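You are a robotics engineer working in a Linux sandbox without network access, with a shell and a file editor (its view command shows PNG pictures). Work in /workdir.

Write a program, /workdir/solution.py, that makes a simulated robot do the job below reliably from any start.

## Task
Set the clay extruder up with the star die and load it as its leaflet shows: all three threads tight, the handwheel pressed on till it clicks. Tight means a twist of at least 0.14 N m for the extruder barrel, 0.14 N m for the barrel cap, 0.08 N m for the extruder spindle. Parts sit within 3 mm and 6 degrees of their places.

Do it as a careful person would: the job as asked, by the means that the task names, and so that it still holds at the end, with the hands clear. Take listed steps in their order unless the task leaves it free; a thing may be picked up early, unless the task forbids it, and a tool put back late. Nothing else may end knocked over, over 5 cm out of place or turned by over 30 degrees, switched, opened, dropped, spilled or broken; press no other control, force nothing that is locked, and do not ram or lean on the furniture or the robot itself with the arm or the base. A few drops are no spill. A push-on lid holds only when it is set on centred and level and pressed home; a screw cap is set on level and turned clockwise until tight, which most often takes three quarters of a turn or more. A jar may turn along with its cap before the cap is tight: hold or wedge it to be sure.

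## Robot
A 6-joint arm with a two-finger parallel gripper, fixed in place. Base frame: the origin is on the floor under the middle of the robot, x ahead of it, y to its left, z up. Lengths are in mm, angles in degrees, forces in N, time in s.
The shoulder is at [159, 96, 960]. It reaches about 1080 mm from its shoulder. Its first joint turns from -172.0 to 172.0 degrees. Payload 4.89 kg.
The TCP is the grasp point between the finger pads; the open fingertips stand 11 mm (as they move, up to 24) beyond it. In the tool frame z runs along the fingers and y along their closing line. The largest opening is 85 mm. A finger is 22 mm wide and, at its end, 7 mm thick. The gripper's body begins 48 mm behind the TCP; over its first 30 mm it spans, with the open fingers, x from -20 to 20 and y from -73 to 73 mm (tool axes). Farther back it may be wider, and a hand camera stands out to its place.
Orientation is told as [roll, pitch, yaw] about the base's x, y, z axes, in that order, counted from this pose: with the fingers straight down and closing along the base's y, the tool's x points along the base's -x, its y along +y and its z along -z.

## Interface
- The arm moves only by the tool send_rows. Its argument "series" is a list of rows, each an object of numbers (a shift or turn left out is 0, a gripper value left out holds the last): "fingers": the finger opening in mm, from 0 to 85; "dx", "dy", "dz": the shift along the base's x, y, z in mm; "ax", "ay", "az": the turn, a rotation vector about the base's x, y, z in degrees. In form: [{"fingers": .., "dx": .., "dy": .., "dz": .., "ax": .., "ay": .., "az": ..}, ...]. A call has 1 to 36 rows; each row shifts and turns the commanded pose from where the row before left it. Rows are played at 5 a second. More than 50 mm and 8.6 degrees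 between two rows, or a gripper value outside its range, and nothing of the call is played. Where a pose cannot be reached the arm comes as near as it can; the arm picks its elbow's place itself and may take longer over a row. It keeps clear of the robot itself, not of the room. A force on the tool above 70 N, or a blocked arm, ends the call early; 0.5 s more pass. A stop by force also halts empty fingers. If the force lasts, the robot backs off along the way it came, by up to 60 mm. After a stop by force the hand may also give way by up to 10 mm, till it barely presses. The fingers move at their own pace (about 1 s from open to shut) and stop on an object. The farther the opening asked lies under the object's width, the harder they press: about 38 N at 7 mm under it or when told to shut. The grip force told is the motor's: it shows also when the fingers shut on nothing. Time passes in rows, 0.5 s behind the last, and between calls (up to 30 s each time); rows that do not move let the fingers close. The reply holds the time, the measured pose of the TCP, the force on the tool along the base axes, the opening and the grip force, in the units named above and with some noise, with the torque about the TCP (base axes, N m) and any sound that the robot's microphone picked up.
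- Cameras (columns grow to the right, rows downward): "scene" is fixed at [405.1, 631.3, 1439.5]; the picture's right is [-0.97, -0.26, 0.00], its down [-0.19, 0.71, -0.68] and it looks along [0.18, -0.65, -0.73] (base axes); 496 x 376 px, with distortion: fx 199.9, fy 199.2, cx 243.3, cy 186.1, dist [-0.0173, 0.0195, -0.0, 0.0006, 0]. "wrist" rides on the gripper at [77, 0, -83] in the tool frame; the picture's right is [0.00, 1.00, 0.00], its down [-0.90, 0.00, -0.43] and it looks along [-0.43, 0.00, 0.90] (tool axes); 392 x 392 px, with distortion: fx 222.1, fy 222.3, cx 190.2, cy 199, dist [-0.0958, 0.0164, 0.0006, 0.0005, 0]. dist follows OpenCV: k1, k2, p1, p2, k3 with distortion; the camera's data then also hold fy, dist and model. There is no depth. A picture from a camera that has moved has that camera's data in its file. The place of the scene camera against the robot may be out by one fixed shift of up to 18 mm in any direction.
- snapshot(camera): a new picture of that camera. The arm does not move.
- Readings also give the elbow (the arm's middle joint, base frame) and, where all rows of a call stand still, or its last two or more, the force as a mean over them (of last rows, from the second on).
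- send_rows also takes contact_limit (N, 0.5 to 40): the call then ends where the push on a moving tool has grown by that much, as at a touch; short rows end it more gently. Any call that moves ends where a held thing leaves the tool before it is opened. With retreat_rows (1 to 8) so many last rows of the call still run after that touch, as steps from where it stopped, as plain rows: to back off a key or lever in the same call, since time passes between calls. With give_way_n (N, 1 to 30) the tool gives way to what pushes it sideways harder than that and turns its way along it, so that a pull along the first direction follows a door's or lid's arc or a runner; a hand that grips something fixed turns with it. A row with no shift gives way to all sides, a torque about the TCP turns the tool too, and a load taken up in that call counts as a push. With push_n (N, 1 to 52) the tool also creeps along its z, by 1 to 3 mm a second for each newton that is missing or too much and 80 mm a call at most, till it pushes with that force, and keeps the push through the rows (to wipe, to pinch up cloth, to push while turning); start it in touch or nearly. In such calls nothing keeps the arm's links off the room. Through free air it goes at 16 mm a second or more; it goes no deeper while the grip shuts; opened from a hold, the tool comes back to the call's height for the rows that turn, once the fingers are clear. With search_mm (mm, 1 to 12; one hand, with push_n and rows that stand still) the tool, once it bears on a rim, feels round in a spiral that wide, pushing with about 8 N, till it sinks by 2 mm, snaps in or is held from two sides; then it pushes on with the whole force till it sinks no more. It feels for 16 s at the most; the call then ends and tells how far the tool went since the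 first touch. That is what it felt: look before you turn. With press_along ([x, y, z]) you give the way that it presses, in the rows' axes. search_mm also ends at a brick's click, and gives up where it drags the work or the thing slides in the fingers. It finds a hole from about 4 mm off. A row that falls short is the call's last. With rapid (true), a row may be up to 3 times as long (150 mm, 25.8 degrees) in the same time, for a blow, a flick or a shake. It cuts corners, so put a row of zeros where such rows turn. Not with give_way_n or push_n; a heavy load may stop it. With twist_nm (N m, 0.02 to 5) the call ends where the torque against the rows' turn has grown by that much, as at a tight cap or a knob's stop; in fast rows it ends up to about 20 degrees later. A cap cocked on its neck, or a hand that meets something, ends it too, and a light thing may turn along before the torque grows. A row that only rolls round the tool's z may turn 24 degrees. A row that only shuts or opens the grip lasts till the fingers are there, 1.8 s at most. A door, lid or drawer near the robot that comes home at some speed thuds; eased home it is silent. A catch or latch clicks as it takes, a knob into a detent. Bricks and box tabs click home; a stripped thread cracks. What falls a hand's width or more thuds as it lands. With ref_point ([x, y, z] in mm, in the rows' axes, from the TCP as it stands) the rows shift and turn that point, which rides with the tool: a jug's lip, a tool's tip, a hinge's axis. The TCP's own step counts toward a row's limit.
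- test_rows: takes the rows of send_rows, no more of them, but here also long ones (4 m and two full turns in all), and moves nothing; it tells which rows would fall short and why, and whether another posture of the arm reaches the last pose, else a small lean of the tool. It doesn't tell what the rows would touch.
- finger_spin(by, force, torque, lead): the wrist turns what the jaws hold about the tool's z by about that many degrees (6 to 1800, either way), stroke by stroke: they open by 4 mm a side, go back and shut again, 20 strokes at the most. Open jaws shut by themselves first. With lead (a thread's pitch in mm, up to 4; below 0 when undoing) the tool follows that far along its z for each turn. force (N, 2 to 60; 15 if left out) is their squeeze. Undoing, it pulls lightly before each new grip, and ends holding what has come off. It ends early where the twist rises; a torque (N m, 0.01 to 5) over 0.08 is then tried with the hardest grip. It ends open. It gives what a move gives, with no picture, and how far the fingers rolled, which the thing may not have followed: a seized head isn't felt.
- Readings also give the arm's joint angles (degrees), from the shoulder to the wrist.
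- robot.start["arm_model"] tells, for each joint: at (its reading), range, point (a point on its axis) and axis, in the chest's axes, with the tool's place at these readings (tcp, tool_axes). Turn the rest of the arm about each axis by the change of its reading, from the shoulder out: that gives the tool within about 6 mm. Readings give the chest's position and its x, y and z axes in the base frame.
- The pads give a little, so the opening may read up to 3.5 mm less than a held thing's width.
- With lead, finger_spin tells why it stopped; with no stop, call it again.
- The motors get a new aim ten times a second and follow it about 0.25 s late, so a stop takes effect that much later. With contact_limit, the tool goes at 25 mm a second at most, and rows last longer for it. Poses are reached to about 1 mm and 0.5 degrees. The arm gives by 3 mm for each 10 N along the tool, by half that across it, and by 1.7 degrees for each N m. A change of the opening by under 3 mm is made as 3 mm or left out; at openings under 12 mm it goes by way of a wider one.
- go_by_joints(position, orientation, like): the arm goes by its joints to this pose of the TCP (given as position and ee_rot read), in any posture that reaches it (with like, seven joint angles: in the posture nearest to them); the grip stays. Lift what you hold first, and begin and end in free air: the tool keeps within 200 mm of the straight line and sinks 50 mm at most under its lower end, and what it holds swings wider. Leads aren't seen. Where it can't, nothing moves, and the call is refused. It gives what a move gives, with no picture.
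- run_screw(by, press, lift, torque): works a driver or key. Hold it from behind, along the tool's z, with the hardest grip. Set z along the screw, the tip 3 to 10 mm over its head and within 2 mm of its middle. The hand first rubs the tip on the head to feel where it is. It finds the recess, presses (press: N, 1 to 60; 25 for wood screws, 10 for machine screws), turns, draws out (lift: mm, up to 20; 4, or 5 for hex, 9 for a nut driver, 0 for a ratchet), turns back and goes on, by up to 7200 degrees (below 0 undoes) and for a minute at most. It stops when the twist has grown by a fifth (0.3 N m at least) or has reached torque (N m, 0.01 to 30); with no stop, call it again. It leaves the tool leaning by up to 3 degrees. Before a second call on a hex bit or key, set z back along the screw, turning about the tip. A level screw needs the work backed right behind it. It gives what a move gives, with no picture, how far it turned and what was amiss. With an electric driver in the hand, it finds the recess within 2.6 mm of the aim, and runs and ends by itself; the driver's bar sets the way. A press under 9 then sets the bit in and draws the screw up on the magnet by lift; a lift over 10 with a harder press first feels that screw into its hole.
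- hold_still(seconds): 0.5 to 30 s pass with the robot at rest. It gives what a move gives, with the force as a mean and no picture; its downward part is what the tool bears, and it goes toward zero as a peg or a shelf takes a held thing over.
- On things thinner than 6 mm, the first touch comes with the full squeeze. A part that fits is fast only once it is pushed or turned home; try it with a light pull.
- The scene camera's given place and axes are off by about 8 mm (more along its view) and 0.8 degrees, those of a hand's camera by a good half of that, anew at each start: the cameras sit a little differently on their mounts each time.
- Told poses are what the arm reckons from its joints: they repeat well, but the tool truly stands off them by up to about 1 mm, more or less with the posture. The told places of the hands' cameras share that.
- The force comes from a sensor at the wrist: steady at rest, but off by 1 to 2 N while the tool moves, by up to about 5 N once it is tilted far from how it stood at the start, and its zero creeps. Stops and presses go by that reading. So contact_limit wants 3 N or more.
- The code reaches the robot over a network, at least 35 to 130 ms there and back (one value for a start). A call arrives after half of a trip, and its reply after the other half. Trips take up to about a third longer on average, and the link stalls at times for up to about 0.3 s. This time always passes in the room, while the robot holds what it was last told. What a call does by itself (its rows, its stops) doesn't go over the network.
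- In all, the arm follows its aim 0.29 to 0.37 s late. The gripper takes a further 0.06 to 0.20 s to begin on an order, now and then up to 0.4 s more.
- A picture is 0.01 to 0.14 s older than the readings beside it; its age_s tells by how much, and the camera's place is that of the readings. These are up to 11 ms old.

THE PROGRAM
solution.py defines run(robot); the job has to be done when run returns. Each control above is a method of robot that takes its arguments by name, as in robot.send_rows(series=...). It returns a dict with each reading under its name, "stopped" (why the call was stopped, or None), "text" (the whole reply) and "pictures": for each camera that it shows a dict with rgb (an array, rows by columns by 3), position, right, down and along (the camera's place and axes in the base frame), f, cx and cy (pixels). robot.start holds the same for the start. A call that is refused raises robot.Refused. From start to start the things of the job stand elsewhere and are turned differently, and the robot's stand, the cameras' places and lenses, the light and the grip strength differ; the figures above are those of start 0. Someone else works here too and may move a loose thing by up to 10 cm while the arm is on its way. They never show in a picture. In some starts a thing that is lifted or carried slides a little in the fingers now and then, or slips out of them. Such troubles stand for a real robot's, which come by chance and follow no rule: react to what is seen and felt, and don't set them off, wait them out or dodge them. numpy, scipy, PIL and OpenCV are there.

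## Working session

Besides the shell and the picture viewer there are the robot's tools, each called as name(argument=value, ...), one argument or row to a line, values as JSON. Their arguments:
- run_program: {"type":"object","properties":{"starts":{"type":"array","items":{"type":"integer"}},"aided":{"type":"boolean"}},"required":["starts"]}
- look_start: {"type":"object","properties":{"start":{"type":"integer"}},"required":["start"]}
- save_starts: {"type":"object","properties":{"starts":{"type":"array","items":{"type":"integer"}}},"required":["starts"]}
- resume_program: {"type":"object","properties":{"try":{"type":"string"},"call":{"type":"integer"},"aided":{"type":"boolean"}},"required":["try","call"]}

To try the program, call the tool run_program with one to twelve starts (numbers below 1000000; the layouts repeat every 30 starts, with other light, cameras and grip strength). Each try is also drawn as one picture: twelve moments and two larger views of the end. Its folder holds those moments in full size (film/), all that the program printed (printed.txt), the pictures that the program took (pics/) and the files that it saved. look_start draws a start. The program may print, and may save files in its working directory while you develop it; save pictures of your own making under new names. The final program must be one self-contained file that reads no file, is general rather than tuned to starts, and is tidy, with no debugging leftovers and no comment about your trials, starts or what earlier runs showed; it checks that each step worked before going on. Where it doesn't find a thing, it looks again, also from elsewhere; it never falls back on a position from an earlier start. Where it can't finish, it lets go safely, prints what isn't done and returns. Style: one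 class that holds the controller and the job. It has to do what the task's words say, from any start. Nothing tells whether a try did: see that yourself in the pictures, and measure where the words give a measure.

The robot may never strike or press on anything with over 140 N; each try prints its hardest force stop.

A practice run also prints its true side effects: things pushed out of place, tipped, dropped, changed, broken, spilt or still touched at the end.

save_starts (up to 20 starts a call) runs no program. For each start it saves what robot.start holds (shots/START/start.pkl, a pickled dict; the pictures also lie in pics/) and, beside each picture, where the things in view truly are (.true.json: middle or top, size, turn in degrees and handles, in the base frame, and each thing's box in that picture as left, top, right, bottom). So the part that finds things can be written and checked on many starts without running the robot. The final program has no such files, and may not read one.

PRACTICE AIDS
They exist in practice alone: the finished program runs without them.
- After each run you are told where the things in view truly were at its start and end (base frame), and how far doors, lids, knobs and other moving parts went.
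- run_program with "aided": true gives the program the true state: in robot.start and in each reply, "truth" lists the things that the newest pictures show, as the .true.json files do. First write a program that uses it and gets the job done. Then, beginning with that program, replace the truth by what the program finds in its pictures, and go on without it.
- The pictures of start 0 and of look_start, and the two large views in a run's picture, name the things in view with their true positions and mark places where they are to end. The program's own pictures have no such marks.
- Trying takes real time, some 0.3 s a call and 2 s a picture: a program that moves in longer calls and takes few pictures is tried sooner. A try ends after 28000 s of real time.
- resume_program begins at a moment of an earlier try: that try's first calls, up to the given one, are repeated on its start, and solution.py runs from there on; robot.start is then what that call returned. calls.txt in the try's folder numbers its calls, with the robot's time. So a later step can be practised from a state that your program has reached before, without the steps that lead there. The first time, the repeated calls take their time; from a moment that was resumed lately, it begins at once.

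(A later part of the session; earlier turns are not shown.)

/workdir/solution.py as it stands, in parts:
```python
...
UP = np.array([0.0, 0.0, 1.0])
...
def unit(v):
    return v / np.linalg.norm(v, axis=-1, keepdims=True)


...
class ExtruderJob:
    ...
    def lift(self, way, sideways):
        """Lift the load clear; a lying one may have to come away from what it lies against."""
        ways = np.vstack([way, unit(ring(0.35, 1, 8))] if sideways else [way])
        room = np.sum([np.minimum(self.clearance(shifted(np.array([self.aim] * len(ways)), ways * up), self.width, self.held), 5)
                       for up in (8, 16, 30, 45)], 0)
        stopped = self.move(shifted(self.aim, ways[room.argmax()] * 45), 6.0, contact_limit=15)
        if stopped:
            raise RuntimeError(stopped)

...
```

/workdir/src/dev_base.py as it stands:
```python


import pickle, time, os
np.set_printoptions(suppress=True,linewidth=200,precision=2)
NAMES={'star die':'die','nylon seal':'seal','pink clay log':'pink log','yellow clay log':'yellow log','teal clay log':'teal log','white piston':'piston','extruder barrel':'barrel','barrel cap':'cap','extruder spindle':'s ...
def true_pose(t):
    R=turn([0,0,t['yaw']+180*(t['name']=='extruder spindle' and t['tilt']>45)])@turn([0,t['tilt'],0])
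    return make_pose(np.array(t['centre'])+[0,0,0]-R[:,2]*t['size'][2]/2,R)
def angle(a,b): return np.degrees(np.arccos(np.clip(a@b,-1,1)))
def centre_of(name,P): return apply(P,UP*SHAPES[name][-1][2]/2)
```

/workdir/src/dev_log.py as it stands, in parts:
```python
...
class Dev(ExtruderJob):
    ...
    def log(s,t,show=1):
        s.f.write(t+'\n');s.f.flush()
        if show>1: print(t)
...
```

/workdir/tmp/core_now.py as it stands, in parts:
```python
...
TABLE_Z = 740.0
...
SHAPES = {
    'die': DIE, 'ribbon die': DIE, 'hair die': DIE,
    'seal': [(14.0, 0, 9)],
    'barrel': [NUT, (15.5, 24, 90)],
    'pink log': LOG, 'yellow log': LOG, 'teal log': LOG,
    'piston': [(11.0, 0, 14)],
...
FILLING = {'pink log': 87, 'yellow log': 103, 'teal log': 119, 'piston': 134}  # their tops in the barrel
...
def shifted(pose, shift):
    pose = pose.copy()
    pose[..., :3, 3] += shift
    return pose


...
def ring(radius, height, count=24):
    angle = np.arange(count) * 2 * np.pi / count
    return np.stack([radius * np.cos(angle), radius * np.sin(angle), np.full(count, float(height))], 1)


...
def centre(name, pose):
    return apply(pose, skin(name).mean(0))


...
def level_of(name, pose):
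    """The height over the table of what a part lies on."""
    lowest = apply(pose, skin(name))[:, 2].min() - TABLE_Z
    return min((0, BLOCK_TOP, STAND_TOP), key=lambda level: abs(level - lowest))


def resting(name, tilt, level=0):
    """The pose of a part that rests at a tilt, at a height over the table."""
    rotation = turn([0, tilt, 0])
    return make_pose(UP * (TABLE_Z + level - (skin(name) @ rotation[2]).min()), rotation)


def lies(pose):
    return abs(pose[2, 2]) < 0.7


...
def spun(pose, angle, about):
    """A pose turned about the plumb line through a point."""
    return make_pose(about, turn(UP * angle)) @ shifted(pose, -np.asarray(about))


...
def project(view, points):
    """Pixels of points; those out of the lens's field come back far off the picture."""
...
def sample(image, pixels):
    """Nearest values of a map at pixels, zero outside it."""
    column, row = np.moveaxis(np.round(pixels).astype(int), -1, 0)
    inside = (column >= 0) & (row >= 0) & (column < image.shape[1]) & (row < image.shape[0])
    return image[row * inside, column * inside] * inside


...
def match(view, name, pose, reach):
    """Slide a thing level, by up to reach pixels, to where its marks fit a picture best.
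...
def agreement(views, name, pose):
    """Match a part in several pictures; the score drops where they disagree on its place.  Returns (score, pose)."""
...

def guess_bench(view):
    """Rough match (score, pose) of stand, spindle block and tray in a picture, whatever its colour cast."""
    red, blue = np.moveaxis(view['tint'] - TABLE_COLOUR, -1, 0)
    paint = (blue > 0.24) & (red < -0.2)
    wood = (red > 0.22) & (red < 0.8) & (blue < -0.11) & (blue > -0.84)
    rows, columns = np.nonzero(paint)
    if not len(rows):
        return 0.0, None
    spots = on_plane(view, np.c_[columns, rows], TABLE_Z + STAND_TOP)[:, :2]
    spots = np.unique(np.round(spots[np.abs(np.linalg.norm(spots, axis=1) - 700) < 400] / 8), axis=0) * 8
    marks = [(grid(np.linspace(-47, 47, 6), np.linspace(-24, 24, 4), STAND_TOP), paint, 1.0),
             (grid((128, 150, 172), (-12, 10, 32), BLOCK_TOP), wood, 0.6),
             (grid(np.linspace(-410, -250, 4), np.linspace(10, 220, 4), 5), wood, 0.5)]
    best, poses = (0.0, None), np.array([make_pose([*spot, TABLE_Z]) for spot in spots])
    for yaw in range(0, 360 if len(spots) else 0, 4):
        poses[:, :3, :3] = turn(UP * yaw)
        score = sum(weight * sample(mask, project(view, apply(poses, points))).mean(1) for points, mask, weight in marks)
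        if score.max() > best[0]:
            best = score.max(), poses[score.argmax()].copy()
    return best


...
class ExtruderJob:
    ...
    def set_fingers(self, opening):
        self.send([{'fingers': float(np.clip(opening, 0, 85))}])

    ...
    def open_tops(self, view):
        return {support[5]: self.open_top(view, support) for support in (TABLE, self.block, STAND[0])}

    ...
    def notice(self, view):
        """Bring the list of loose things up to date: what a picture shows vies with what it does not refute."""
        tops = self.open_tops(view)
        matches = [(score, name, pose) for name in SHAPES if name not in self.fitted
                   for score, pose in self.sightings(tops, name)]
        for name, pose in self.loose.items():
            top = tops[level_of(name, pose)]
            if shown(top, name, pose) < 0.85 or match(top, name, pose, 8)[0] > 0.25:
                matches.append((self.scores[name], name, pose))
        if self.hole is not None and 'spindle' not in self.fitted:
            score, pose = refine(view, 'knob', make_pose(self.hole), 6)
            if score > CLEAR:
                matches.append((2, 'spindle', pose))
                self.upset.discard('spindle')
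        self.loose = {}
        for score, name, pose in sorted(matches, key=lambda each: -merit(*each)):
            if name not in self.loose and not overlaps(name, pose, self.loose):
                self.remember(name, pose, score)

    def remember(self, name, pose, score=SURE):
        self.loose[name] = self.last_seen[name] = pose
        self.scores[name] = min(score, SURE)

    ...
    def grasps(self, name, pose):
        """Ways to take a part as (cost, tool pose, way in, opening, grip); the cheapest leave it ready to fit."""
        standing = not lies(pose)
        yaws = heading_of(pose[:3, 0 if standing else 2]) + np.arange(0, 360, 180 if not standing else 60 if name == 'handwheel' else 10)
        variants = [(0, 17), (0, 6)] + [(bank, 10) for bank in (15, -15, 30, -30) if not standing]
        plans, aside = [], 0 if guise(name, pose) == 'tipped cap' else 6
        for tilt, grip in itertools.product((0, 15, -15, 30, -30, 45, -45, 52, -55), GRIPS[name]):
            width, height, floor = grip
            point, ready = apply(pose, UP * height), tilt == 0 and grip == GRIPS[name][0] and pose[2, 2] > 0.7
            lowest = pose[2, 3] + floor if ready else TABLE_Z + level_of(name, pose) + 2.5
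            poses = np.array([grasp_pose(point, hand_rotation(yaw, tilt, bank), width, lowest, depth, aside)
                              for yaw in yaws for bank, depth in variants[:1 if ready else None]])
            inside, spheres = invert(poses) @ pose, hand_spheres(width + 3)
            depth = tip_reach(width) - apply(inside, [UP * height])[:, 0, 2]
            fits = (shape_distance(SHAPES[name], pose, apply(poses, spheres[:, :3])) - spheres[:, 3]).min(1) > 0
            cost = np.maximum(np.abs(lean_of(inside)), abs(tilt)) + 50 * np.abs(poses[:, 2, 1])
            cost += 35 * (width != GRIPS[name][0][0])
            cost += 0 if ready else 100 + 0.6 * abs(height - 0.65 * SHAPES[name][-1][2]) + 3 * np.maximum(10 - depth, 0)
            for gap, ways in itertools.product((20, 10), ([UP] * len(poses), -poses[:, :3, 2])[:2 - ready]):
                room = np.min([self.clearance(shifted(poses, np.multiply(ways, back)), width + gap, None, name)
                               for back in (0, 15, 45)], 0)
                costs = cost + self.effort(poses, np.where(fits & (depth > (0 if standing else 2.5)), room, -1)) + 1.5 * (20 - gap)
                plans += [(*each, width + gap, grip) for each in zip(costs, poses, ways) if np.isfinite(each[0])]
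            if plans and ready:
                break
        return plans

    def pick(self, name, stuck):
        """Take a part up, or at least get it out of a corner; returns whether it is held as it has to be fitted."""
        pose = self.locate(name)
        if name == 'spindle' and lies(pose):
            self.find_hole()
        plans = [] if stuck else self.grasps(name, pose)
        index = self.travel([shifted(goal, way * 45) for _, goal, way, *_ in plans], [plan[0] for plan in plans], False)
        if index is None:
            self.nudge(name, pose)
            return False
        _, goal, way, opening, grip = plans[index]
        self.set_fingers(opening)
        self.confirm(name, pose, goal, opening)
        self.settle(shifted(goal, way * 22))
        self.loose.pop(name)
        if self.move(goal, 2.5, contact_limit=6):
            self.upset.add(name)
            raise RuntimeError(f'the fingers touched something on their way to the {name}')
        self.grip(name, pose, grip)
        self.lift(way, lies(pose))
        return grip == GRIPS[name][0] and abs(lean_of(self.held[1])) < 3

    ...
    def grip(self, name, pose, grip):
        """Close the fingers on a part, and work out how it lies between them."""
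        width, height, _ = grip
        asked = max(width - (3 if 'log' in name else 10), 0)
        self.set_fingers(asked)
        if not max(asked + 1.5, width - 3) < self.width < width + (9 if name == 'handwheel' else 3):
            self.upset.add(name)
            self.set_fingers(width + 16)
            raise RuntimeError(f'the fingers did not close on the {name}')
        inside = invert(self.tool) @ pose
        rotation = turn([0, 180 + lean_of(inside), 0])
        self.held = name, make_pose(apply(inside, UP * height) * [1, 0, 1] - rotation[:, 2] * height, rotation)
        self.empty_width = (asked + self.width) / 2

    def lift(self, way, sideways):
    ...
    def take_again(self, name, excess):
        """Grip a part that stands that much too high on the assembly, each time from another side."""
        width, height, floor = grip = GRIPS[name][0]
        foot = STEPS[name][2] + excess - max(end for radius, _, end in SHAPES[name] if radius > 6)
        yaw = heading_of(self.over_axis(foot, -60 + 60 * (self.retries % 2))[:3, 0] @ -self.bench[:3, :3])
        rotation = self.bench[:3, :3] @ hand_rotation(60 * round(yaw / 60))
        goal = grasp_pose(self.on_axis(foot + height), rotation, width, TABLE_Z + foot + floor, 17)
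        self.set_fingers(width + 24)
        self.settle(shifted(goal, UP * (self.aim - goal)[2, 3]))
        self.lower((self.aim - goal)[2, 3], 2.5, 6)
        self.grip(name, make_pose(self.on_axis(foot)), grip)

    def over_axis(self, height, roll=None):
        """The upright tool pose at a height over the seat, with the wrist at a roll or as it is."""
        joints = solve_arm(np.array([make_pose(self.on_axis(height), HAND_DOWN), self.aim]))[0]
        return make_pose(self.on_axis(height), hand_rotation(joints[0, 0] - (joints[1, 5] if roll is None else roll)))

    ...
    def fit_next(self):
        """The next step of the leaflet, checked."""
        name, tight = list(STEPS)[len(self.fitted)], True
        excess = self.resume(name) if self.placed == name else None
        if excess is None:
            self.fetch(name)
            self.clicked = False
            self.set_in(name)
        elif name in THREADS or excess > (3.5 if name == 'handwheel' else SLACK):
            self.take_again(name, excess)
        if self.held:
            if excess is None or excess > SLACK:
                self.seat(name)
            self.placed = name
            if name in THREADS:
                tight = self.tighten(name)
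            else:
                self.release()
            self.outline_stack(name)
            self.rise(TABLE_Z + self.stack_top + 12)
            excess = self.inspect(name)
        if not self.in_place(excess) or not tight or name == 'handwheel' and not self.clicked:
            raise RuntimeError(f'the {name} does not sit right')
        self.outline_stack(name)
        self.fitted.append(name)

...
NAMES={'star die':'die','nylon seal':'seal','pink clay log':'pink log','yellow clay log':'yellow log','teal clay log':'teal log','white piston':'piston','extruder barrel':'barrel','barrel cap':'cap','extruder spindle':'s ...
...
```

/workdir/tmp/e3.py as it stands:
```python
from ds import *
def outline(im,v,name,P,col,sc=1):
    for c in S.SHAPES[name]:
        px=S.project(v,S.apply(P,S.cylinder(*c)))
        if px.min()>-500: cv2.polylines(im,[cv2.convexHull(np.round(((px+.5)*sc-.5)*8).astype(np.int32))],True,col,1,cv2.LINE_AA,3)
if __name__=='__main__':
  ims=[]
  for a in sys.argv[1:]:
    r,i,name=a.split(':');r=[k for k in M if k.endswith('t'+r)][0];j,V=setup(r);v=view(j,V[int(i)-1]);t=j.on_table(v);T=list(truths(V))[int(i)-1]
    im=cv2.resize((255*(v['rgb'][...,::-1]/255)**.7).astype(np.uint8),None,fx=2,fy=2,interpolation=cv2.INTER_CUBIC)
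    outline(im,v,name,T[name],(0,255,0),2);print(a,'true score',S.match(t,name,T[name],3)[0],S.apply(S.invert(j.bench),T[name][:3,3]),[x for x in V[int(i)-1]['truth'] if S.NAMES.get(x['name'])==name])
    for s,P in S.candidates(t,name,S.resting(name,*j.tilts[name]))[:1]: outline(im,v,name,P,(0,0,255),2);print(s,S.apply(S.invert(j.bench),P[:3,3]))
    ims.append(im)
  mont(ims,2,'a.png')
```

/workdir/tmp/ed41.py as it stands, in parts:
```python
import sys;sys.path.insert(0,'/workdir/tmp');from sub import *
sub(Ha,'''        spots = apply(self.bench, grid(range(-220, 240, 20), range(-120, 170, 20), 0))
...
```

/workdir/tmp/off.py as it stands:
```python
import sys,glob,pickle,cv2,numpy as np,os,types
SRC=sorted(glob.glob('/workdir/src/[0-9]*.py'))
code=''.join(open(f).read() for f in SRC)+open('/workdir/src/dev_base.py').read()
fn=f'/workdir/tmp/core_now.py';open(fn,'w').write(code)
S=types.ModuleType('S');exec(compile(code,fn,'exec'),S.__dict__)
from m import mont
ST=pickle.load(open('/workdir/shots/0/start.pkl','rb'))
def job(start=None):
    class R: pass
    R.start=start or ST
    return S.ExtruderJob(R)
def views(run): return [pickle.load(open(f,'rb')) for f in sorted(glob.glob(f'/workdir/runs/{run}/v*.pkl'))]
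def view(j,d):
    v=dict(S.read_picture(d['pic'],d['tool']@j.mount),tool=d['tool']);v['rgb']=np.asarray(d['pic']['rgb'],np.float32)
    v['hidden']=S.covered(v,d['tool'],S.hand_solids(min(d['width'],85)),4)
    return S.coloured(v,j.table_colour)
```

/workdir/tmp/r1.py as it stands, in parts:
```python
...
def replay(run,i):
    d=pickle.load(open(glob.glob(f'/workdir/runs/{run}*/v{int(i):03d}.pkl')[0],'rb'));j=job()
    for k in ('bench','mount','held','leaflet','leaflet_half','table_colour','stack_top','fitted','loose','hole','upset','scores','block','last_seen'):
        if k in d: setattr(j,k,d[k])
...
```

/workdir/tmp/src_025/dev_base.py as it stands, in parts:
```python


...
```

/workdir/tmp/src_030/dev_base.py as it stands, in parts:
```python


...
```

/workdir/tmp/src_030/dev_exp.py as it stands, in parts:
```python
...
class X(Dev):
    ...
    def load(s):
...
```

```bash
cd /workdir; cat > tmp/dr.py <<'E'
import glob,re,numpy as np
rows=[]
for f in sorted(glob.glob('/workdir/runs/032*/log.txt')):
    L=open(f).read().split('\n')
    for i,l in enumerate(L):
        if l.startswith(' forced drop'):
            name=l[13:];p=np.array(re.search(r'p\[(.*?)\]',L[i-1])[1].split(),float)
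            q=None
            for x in L[i+1:]:
                m=re.match(r' located '+name+r' at \[(.*?)\]',x)
                if m: q=np.array(m[1].split(),float);break
                if x.startswith('== fit_next') and name not in x or x.startswith("'lost"): q=x[:8];break
            d=np.linalg.norm((q-p)[:2]) if isinstance(q,np.ndarray) else -1
            rows.append((p[2],f.split('/')[-2][-3:],name,p[:2].round(),q,round(d)))
for r in sorted(rows,key=lambda r:r[0]): print(round(r[0]),*r[1:])
E
python tmp/dr.py
```

```text
72 t93 die [ 46. 116.] [ 94. 105.   6.] 49
72 112 die [ -87. -164.] [ -88. -160.    6.] 4
74 114 piston [140. 156.] [124. 177.   7.] 27
76 t96 handwheel [ 66. -67.] [ 49. -67.  10.] 17
78 114 teal log [-127.   14.] [-119.   11.    8.] 8
78 t90 teal log [-24.  71.] [-68.  85.   8.] 46
79 112 teal log [-57. -61.] [-57. -59.   8.] 2
82 105 die [1. 1.] == fit_n -1
82 114 die [0. 0.] [-180.  -60.    6.] 190
85 117 die [-1. -1.] == fit_n -1
87 117 seal [100. 105.] [112. 139.   4.] 36
88 110 seal [ 37. 108.] [ 56. 122.   4.] 23
89 t97 die [ 0. -1.] == fit_n -1
91 t90 seal [-48. 118.] [-125.  201.    4.] 113
99 107 seal [-0.  0.] == fit_n -1
102 t99 die [-78.  88.] [-130.  133.   14.] 69
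103 110 die [-0.  0.] [-25. -20.  56.] 32
103 107 barrel [114.  71.] [147. 114.  21.] 54
104 t90 die [0. 1.] [-39. -78.   6.] 88
104 107 die [-36. -50.] [ -83. -105.    6.] 72
107 t97 seal [-61. -10.] [-131.  -18.    4.] 71
109 114 seal [ 4. 44.] [75. 58.  5.] 72
110 t99 seal [ 36. -21.] [ 81. -56.   4.] 57
112 102 seal [-29. -20.] [-100.  -64.    4.] 83
112 t90 spindle [154.   5.] [154.   5.  34.] 1
112 105 seal [36. 43.] [77. 95.  4.] 66
114 t96 seal [0. 0.] == fit_n -1
114 112 seal [-0. -0.] [ 49. -14.  55.] 51
116 t96 barrel [ 39. 119.] [45. 84. 45.] 35
127 112 barrel [-159.  -20.] [-161.  -18.   45.] 2
135 110 piston [ 212. -137.] [ 176. -150.    7.] 38
142 114 barrel [ -57. -115.] [  13. -101.   21.] 71
149 t96 yellow log [ 249. -152.] [ 265. -194.   11.] 45
153 110 barrel [-0. -0.] == fit_n -1
155 105 cap [-157. -128.] [-157. -146.   10.] 18
156 105 teal log [ 21. -88.] [-10. -64.   8.] 39
157 105 barrel [144. 183.] [133. 196.  21.] 17
157 t90 barrel [ 50. 123.] [-18. 155.  21.] 75
158 t96 cap [ -15. -116.] [ -10. -115.   10.] 5
158 114 cap [170. 160.] [237.  31.  10.] 145
160 t90 piston [152. 140.] [189. 127.   7.] 40
161 110 cap [85. 72.] [132. 181.  10.] 119
165 105 spindle [ 43. -50.] [151. -55.  11.] 108
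174 102 barrel [ -60. -120.] [-80. -95.  45.] 32
174 t96 piston [0. 0.] == fit_n -1
175 t97 barrel [0. 0.] [-221.  -25.   21.] 223
175 105 piston [ 147. -154.] [ 124. -100.    7.] 58
177 102 cap [ -21. -115.] 'lost ca -1
178 112 piston [-0.  0.] None -1
179 105 yellow log [-55. -90.] [-154.  -37.   11.] 112
179 102 piston [-0. -0.] == fit_n -1
180 t97 yellow log [ 1. -0.] == fit_n -1
180 112 pink log [ 0. -0.] == fit_n -1
181 t96 teal log [1. 1.] == fit_n -1
185 114 pink log [154. -13.] [ 233. -102.    8.] 119
194 102 teal log [-0. -0.] == fit_n -1
194 112 yellow log [ 0. -0.] == fit_n -1
195 110 yellow log [0. 0.] [-18. -93.   8.] 95
195 t97 teal log [-0. -0.] 'lost te -1
195 110 teal log [0. 0.] [-127.  231.   11.] 264
200 105 pink log [-0. -1.] [-37. 128.  11.] 134
200 t96 pink log [ 102. -105.] [  93. -132.    8.] 29
201 110 pink log [-93.  11.] [ 65. 233.  11.] 272
203 114 handwheel [-73.  75.] [101.  76.  10.] 174
203 107 pink log [ -8. -50.] 'lost pi -1
203 114 spindle [-68.  -8.] [-37. 197.  13.] 208
212 t90 handwheel [ 3. 97.] [ 59. 107.  10.] 57
236 110 spindle [0. 1.] == fit_n -1
252 105 handwheel [-0.  0.] [83. 55. 10.] 99
```

```bash
cd /workdir; python tmp/st.py 028 030 031 032 | tail -1 | tr '|' '\n' | grep " w \|in "; grep -h -B1 "slipped out" runs/0{28,30,31,32}*/log.txt | grep -o "w[0-9.]* \|!! #[0-9]* [a-z]*" | paste - - | awk '{print $4,$1}' | sort | uniq -c | awk '{printf "%s %s x%s; ",$2,$3,$1}'
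```

```text
 w die28 91 [27.1 27.8 28.5] 
 w seal28 57 [27.1 27.8 28.2] 
 w barrel31 103 [29.9 30.9 32. ] 
 w pink log21.2 49 [20.7 21.1 21.3] 
 in pink log 42 [0. 1. 1.] 
 w yellow log21.2 50 [20.6 21.2 23.2] 
 in yellow log 41 [0. 1. 1.] 
 w teal log21.2 47 [20.8 21.2 21.3] 
 in teal log 40 [0.  0.9 1. ] 
 w piston22 52 [21.4 21.8 22.8] 
 in piston 37 [1.1 1.2 1.2] 
 w cap41 89 [40.4 41.4 42.2] 
 w spindle26 85 [24.8 25.7 26.1] 
 w handwheel48 47 [45.4 47.9 48.5] 
 w spindle7.6 24 [7.  7.1 7.7] 
 w barrel46 2 [45.6 45.9 46.1] 
!!  x1; w  x10; w0.0  x2; w12.0  x1; w12.5  x1; w15.5  x1; w15.6  x2; w15.9  x1; w16.0  x1; w16.4  x2; w17.9  x1; w18.3  x1; w18.4  x1; w18.5  x1; w20.4  x1; w20.8  x2; w21.1  x1; w31.6  x1; w38.8  x1; barrel w x4; barrel w21.1 x3; barrel w21.6 x1; cap w x1; cap w30.8 x2; cap w31.6 x1; die w x1; die w17.6 x1; die w18.5 x1; handwheel w x1; handwheel w37.6 x1; pink w x1; pink w17.9 x1; pink w18.0 x1; piston w x2; piston w12.4 x1; piston w12.5 x2; seal w x2; seal w17.6 x2; seal w18.3 x1; seal w18.5 x1; spindle w x7; spindle w15.6 x1; teal w x2; teal w17.9 x2; teal w18.0 x1; w !! x2; w0.0 !! x1; w11.5 !! x1; w12.5 !! x3; w15.6 !! x1; w16.3 !! x1; w17.5 !! x1; w17.6 !! x3; w17.7 !! x4; w17.9 !! x1; w18.0 !! x6; w18.3 !! x5; w18.4 !! x2; w18.5 !! x3; w20.7 !! x1; w20.8 !! x1; w20.9 !! x3; w21.1 !! x1; w22.3 !! x1; w31.2 !! x1; w31.4 !! x1; w38.2 !! x1; w38.4 !! x2; yellow w17.9 x1; yellow w18.1 x1; yellow w18.5 x1; 
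```

```bash
cd /workdir; cat > tmp/ed42.py <<'E'
import sys;sys.path.insert(0,'/workdir/tmp');from sub import *
sub(Ha,'''        self.set_fingers(asked)
        if not max(asked + 1.5, width - 3) <''','''        self.set_fingers(asked)
        self.empty_width = asked + 1.5
        if not max(self.empty_width, width - 3) <''')
sub(Ha,"        self.empty_width = (asked + self.width) / 2\n","")
sub(V,'''def guess_bench(view):''','''def die_face_up(views, pose):
    """The pose of a die that lies flat, with its boss up only if the boss's edge shows around the star."""
    level, spot = level_of('die', pose), pose[:3, 3] * [1, 1, 0]
    circles = spot + np.vstack([ring(radius, TABLE_Z + level + 11.5, 36) for radius in (8.5, 9.2, 10)])
    edge = np.mean([sample(np.linalg.norm(view['maps']['edge'], axis=2), project(view, circles)) for view in views])
    return shifted(resting('die', 0 if edge > 0.65 else 180, level), spot)


def guess_bench(view):''')
sub(L,'''        self.remember(name, pose, score)
        self.upset.discard(name)
''','''        self.remember(name, die_face_up(views, pose) if name == 'die' and not lies(pose) else pose, score)
        self.upset.discard(name)
''')
sub(Ha,'"""Ways to take a part as (cost, tool pose, way in, opening, grip); the cheapest leave it ready to fit."""',
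 '"""Ways to take a part as (cost, tool pose, way in, opening, grip, pose); the cheapest leave it ready to fit."""')
sub(Ha,"plans += [(*each, width + gap, grip) for each","plans += [(*each, width + gap, grip, pose) for each")
sub(Ha,'''        plans = [] if stuck else self.grasps(name, pose)
''','''        plans = [] if stuck else self.grasps(name, pose)
        if not stuck and lies(pose) and len(SHAPES[name]) == 1:  # either end of a plain cylinder can be its top
            plans += self.grasps(name, spun(pose, 180, centre(name, pose)))
''')
sub(Ha,"        _, goal, way, opening, grip = plans[index]\n","        _, goal, way, opening, grip, pose = plans[index]\n")
sub(J,"self.over_axis(foot, -60 + 60 * (self.retries % 2))","self.over_axis(foot, 60 * (-self.retries % 3) - 120)")
sub(J,'''            self.take_again(name, excess)
''','''            self.take_again(name, excess)
            if name in FILLING:
                raise RuntimeError(f'the {name} is caught askew and has to come out')
''')
E
python tmp/ed42.py; python - <<'E'
for r in range(1,8): print(r,60*(-r%3)-120,end='; ')
E
cd tmp; cat > bo2.py <<'E'
from r1 import *
for run,i in [('032_start93',17),('032_start93',24),('032_start93',38),('032_start107',19),('032_start107',33),('032_start110',17),('032_start110',24),('032_start110',38),('032_start112',16),('032_start114',18),('032_start90',17),('032_start99',24),('028_start71',18)]:
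    R=[replay(run,k) for k in range(i,i+4)];j=R[-1][0];vs=[r[1] for r in R]
    t=[t for t in R[0][2]['truth'] if S.NAMES.get(t['name'])=='die'][0]
    lev=50 if t['centre'][2]>780 else 0
    out=[]
    for tilt in (0,180):
        P=S.shifted(S.resting('die',tilt,lev),np.array(t['centre'])*[1,1,0]);sc,P=S.agreement([j.open_tops(v)[lev] for v in vs],'die',P)
        c=P[:3,3]*[1,1,0]+np.vstack([S.ring(r,740+lev+11.5,36) for r in (8.5,9.2,10)])
        out+=[round(float(np.mean([S.sample(np.linalg.norm(v['maps']['edge'],axis=2),S.project(v,c)) for v in vs])),2),S.die_face_up(vs,P)[2,2]]
    print(run,i,t['tilt'],out)
E
OMP_NUM_THREADS=1 python bo2.py
```

```text
1 0; 2 -60; 3 -120; 4 0; 5 -60; 6 -120; 7 0; 032_start93 17 0 [1.31, np.float64(1.0), 1.31, np.float64(1.0)]
032_start93 24 0 [1.31, np.float64(1.0), 1.3, np.float64(1.0)]
032_start93 38 0 [1.45, np.float64(1.0), 1.44, np.float64(1.0)]
032_start107 19 180 [0.22, np.float64(-1.0), 0.23, np.float64(-1.0)]
032_start107 33 0 [1.41, np.float64(1.0), 1.42, np.float64(1.0)]
032_start110 17 14 [1.19, np.float64(1.0), 1.19, np.float64(1.0)]
032_start110 24 180 [0.05, np.float64(-1.0), 0.03, np.float64(-1.0)]
032_start110 38 0 [1.28, np.float64(1.0), 1.28, np.float64(1.0)]
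032_start112 16 0 [1.3, np.float64(1.0), 1.28, np.float64(1.0)]
032_start114 18 0 [1.14, np.float64(1.0), 1.11, np.float64(1.0)]
032_start90 17 0 [1.34, np.float64(1.0), 1.34, np.float64(1.0)]
032_start99 24 0 [1.07, np.float64(1.0), 1.04, np.float64(1.0)]
028_start71 18 0 [1.46, np.float64(1.0), 1.46, np.float64(1.0)]
```

```bash
cd /workdir/tmp; cat > bl.py <<'E'
import pickle,glob,sys,numpy as np
for pat in sys.argv[1:]:
  for run in sorted(glob.glob(f'/workdir/runs/{pat}*')):
    last={}
    for f in sorted(glob.glob(run+'/v*.pkl')):
        d=pickle.load(open(f,'rb'))
        for t in d['truth']:
            if t['name'] in('spindle block','ribbon die','hair die','extruder leaflet','wooden tray','green lid','clay tub strip'):
                c=np.r_[t['centre'][:2],t['yaw']];k=t['name']
                if k in last and (np.abs(c-last[k][0]).max()>2.5): print(run[-12:],k,last[k][1:],'->',f[-7:-4],d['tag'],(c-last[k][0]).round())
                last[k]=(c,f[-7:-4],d['tag'])
E
python bl.py 028 030 031 032
```

```text
/030_start78 spindle block ('071', 'hover spindle') -> 072 locate spindle [  0.   0. -12.]
032_start105 spindle block ('142', 'lifted spindle') -> 143 locate spindle [18. -1.  2.]
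032_start107 spindle block ('045', 'lifted barrel') -> 046 locate barrel [-7.  4. -1.]
032_start114 spindle block ('175', 'pick handwheel') -> 176 lifted handwheel [ -6. -11.   9.]
/032_start90 spindle block ('034', 'hover seal') -> 081 locate pink log [-1. -6.  1.]
```

```bash
cd /workdir; grep -B6 -A10 "view 175 " runs/032_start114/log.txt | grep -v notice | cut -c1-170; echo; grep -A12 "view 71 " runs/030_start78/log.txt | grep -v notice | cut -c1-250; cd tmp;  OMP_NUM_THREADS=1 python r1.py 1.3 3 032_start114:174 032_start114:175 032_start114:176 030_start78:70 030_start78:71 030_start78:72
```

```text
  view 173 #697 locate handwheel
   #698 t1941 {'n': 32} p[ 98.3  99.1 118.9] F[0.0, -0.8, -1.2] Tz0.11 w38.2 
  view 174 #699 locate handwheel
 located handwheel at [101.  76.  10.] err[ 0.1 -0.2 -0.5] ang0 dtilt0 tilt 180 score 0.60
   #700 t1950 {'n': 31} p[121.7  43.5  57.8] F[0.6, -1.1, -1.5] Tz0.16 w38.2 
   #701 t1951 {'n': 1, 'fingers': 68.0} p[121.7  43.5  57.8] F[0.3, -1.1, -1.7] Tz0.14 w68.2 
  view 175 #702 pick handwheel
   #703 t1954 {'n': 5} p[113.1  57.   42. ] F[0.3, -1.4, -1.7] Tz0.15 w68.2 
   #704 t1955 {'n': 3} p[114.3  56.1  41. ] F[-0.1, -1.2, -1.7] Tz0.1 w68.2 
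   #705 t1958 {'contact_limit': 6, 'n': 11} p[105.8  70.   25.9] F[0.0, -1.8, -2.2] Tz0.1 w68.2 
   #706 t1960 {'n': 1, 'fingers': 38.0} p[105.9  70.   26. ] F[-0.2, -1.4, 0.8] Tz0.12 w46.0 
 grip handwheel (48, 12, 10) lean 135 in [ 1.9 -0.   9. ] w 46.0
   #707 t1963 {'contact_limit': 15, 'n': 10} p[122.2  42.7  57.7] F[-0.1, -0.6, -2.6] Tz0.06 w45.2 
  view 176 #708 lifted handwheel
 lifted handwheel err[ 0.1  0.8 -0.8] ang5 dtilt5
   #709 t1971 {'n': 36} p[-168.1  -13.1  235.6] F[0.8, -0.2, -1.2] Tz0.12 w45.2 
   #710 t1974 {'n': 11} p[-168.1  -13.1   57.7] F[0.7, -0.1, -1.4] Tz0.1 w45.2 

  view 71 #295 hover spindle
 hover spindle err[-0.4  0.1 -0.2] ang0 dtilt0
   #296 t807 {'contact_limit': 4, 'n': 29} p[149.7  25.1  87.3] F[-1.8, 2.0, 2.0] Tz0.16 w26.0 stopped in row 11: the force on the tool changed by as much as was asked; the commanded pose now lies on the row's line, as far along as the tool got
   #297 t826 {'push_n': 8, 'search_mm': 4, 'press_along': [0, 0, -1], 'n': 3} p[151.   25.4  61. ] F[-0.7, 3.6, 8.6] Tz0.09 w26.0 
   #298 t828 {'contact_limit': 5, 'n': 10} p[150.   23.7  64.9] F[-1.0, 2.2, 0.2] Tz0.07 w26.0 
   #299 t830 {'n': 1, 'fingers': 40.0} p[150.   23.8  64.9] F[-0.9, 2.3, 1.3] Tz0.07 w40.5 
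   #300 t832 {'n': 7} p[149.9  23.9 114.1] F[-1.7, 1.7, 1.2] Tz0.14 w40.5 
   #301 t835 {'n': 15} p[197.9  64.9 107. ] F[-0.9, -0.9, -0.5] Tz-0.02 w40.5 
  view 72 #302 locate spindle
 located spindle at [150.  10.  35.] err[0.2 0.1 0.5] ang0 dtilt0 tilt 0 score 0.60
   #303 t838 {'n': 7} p[149.8   9.7 111.7] F[0.0, -0.5, 0.2] Tz0.0 w40.5 
   #304 t839 {'n': 1, 'fingers': 46.0} p[149.7   9.7 111.6] F[-0.3, -0.4, 0.1] Tz0.01 w46.5 
  view 73 #305 pick spindle
```

View /workdir/tmp/a.png

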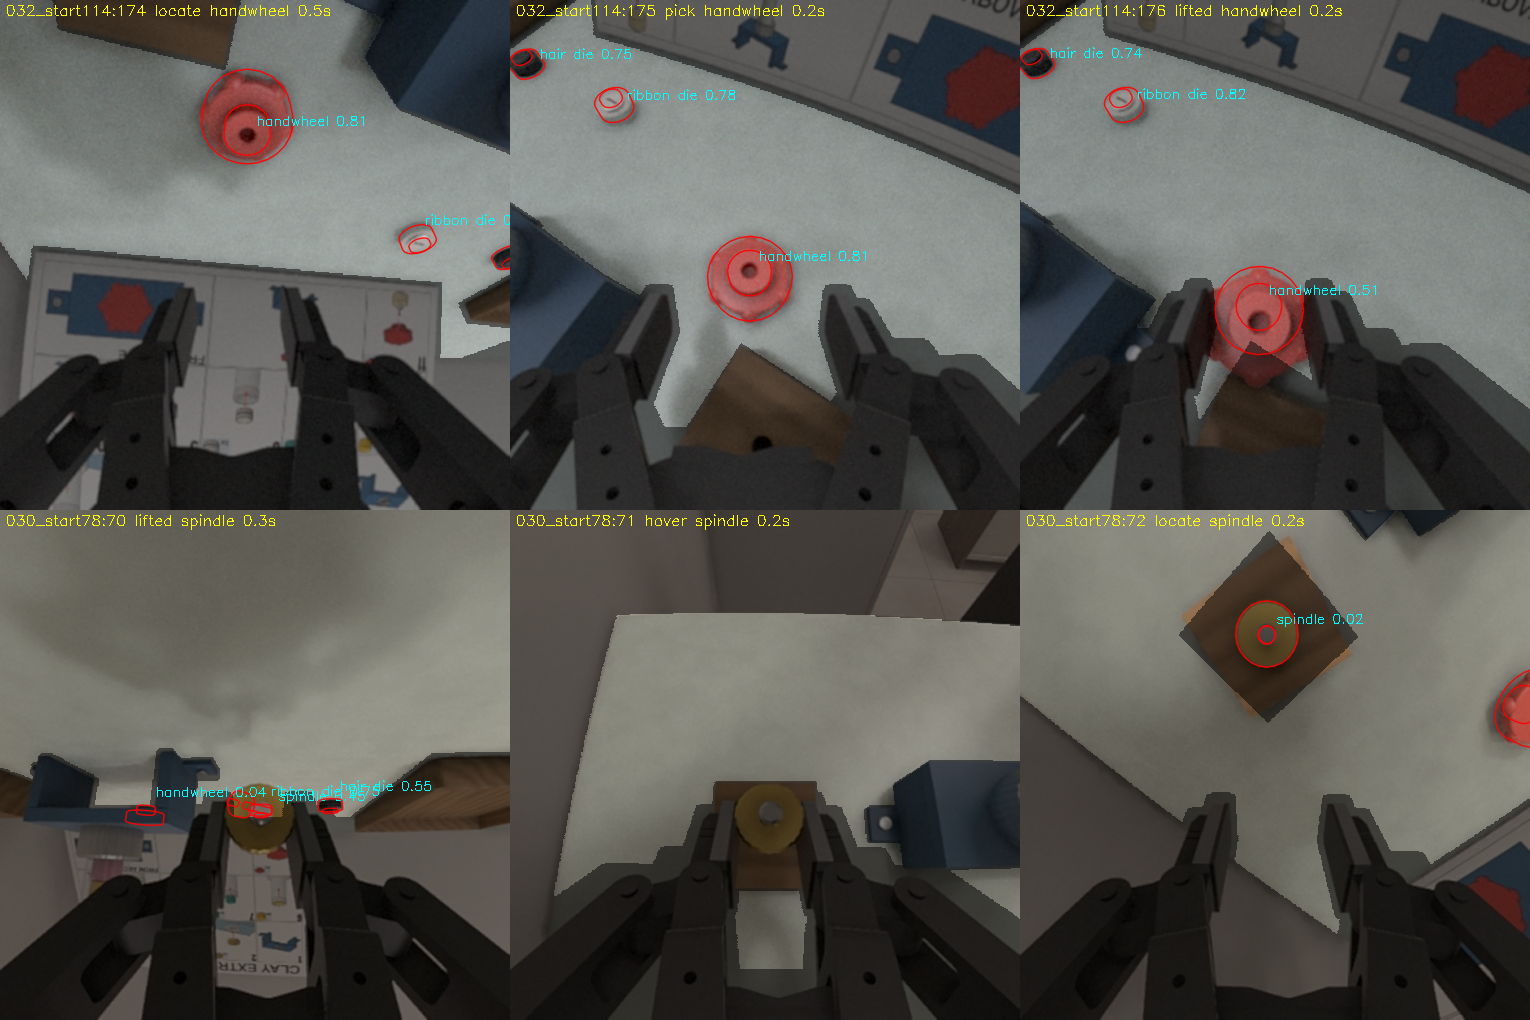

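```bash
cd /workdir; cat > tmp/ed43.py <<'E'
import sys;sys.path.insert(0,'/workdir/tmp');from sub import *
sub(Ha,"ways = np.vstack([way, unit(ring(0.35, 1, 8))] if sideways else [way])","ways = np.vstack([way, UP, unit(ring(0.35, 1, 8))] if sideways else [way, UP])")
E
python tmp/ed43.py; ./build.sh dev_base.py dev_log.py dev_drop.py; python -c "import ast;ast.parse(open('solution.py').read())"
```

```text
(no output)
```

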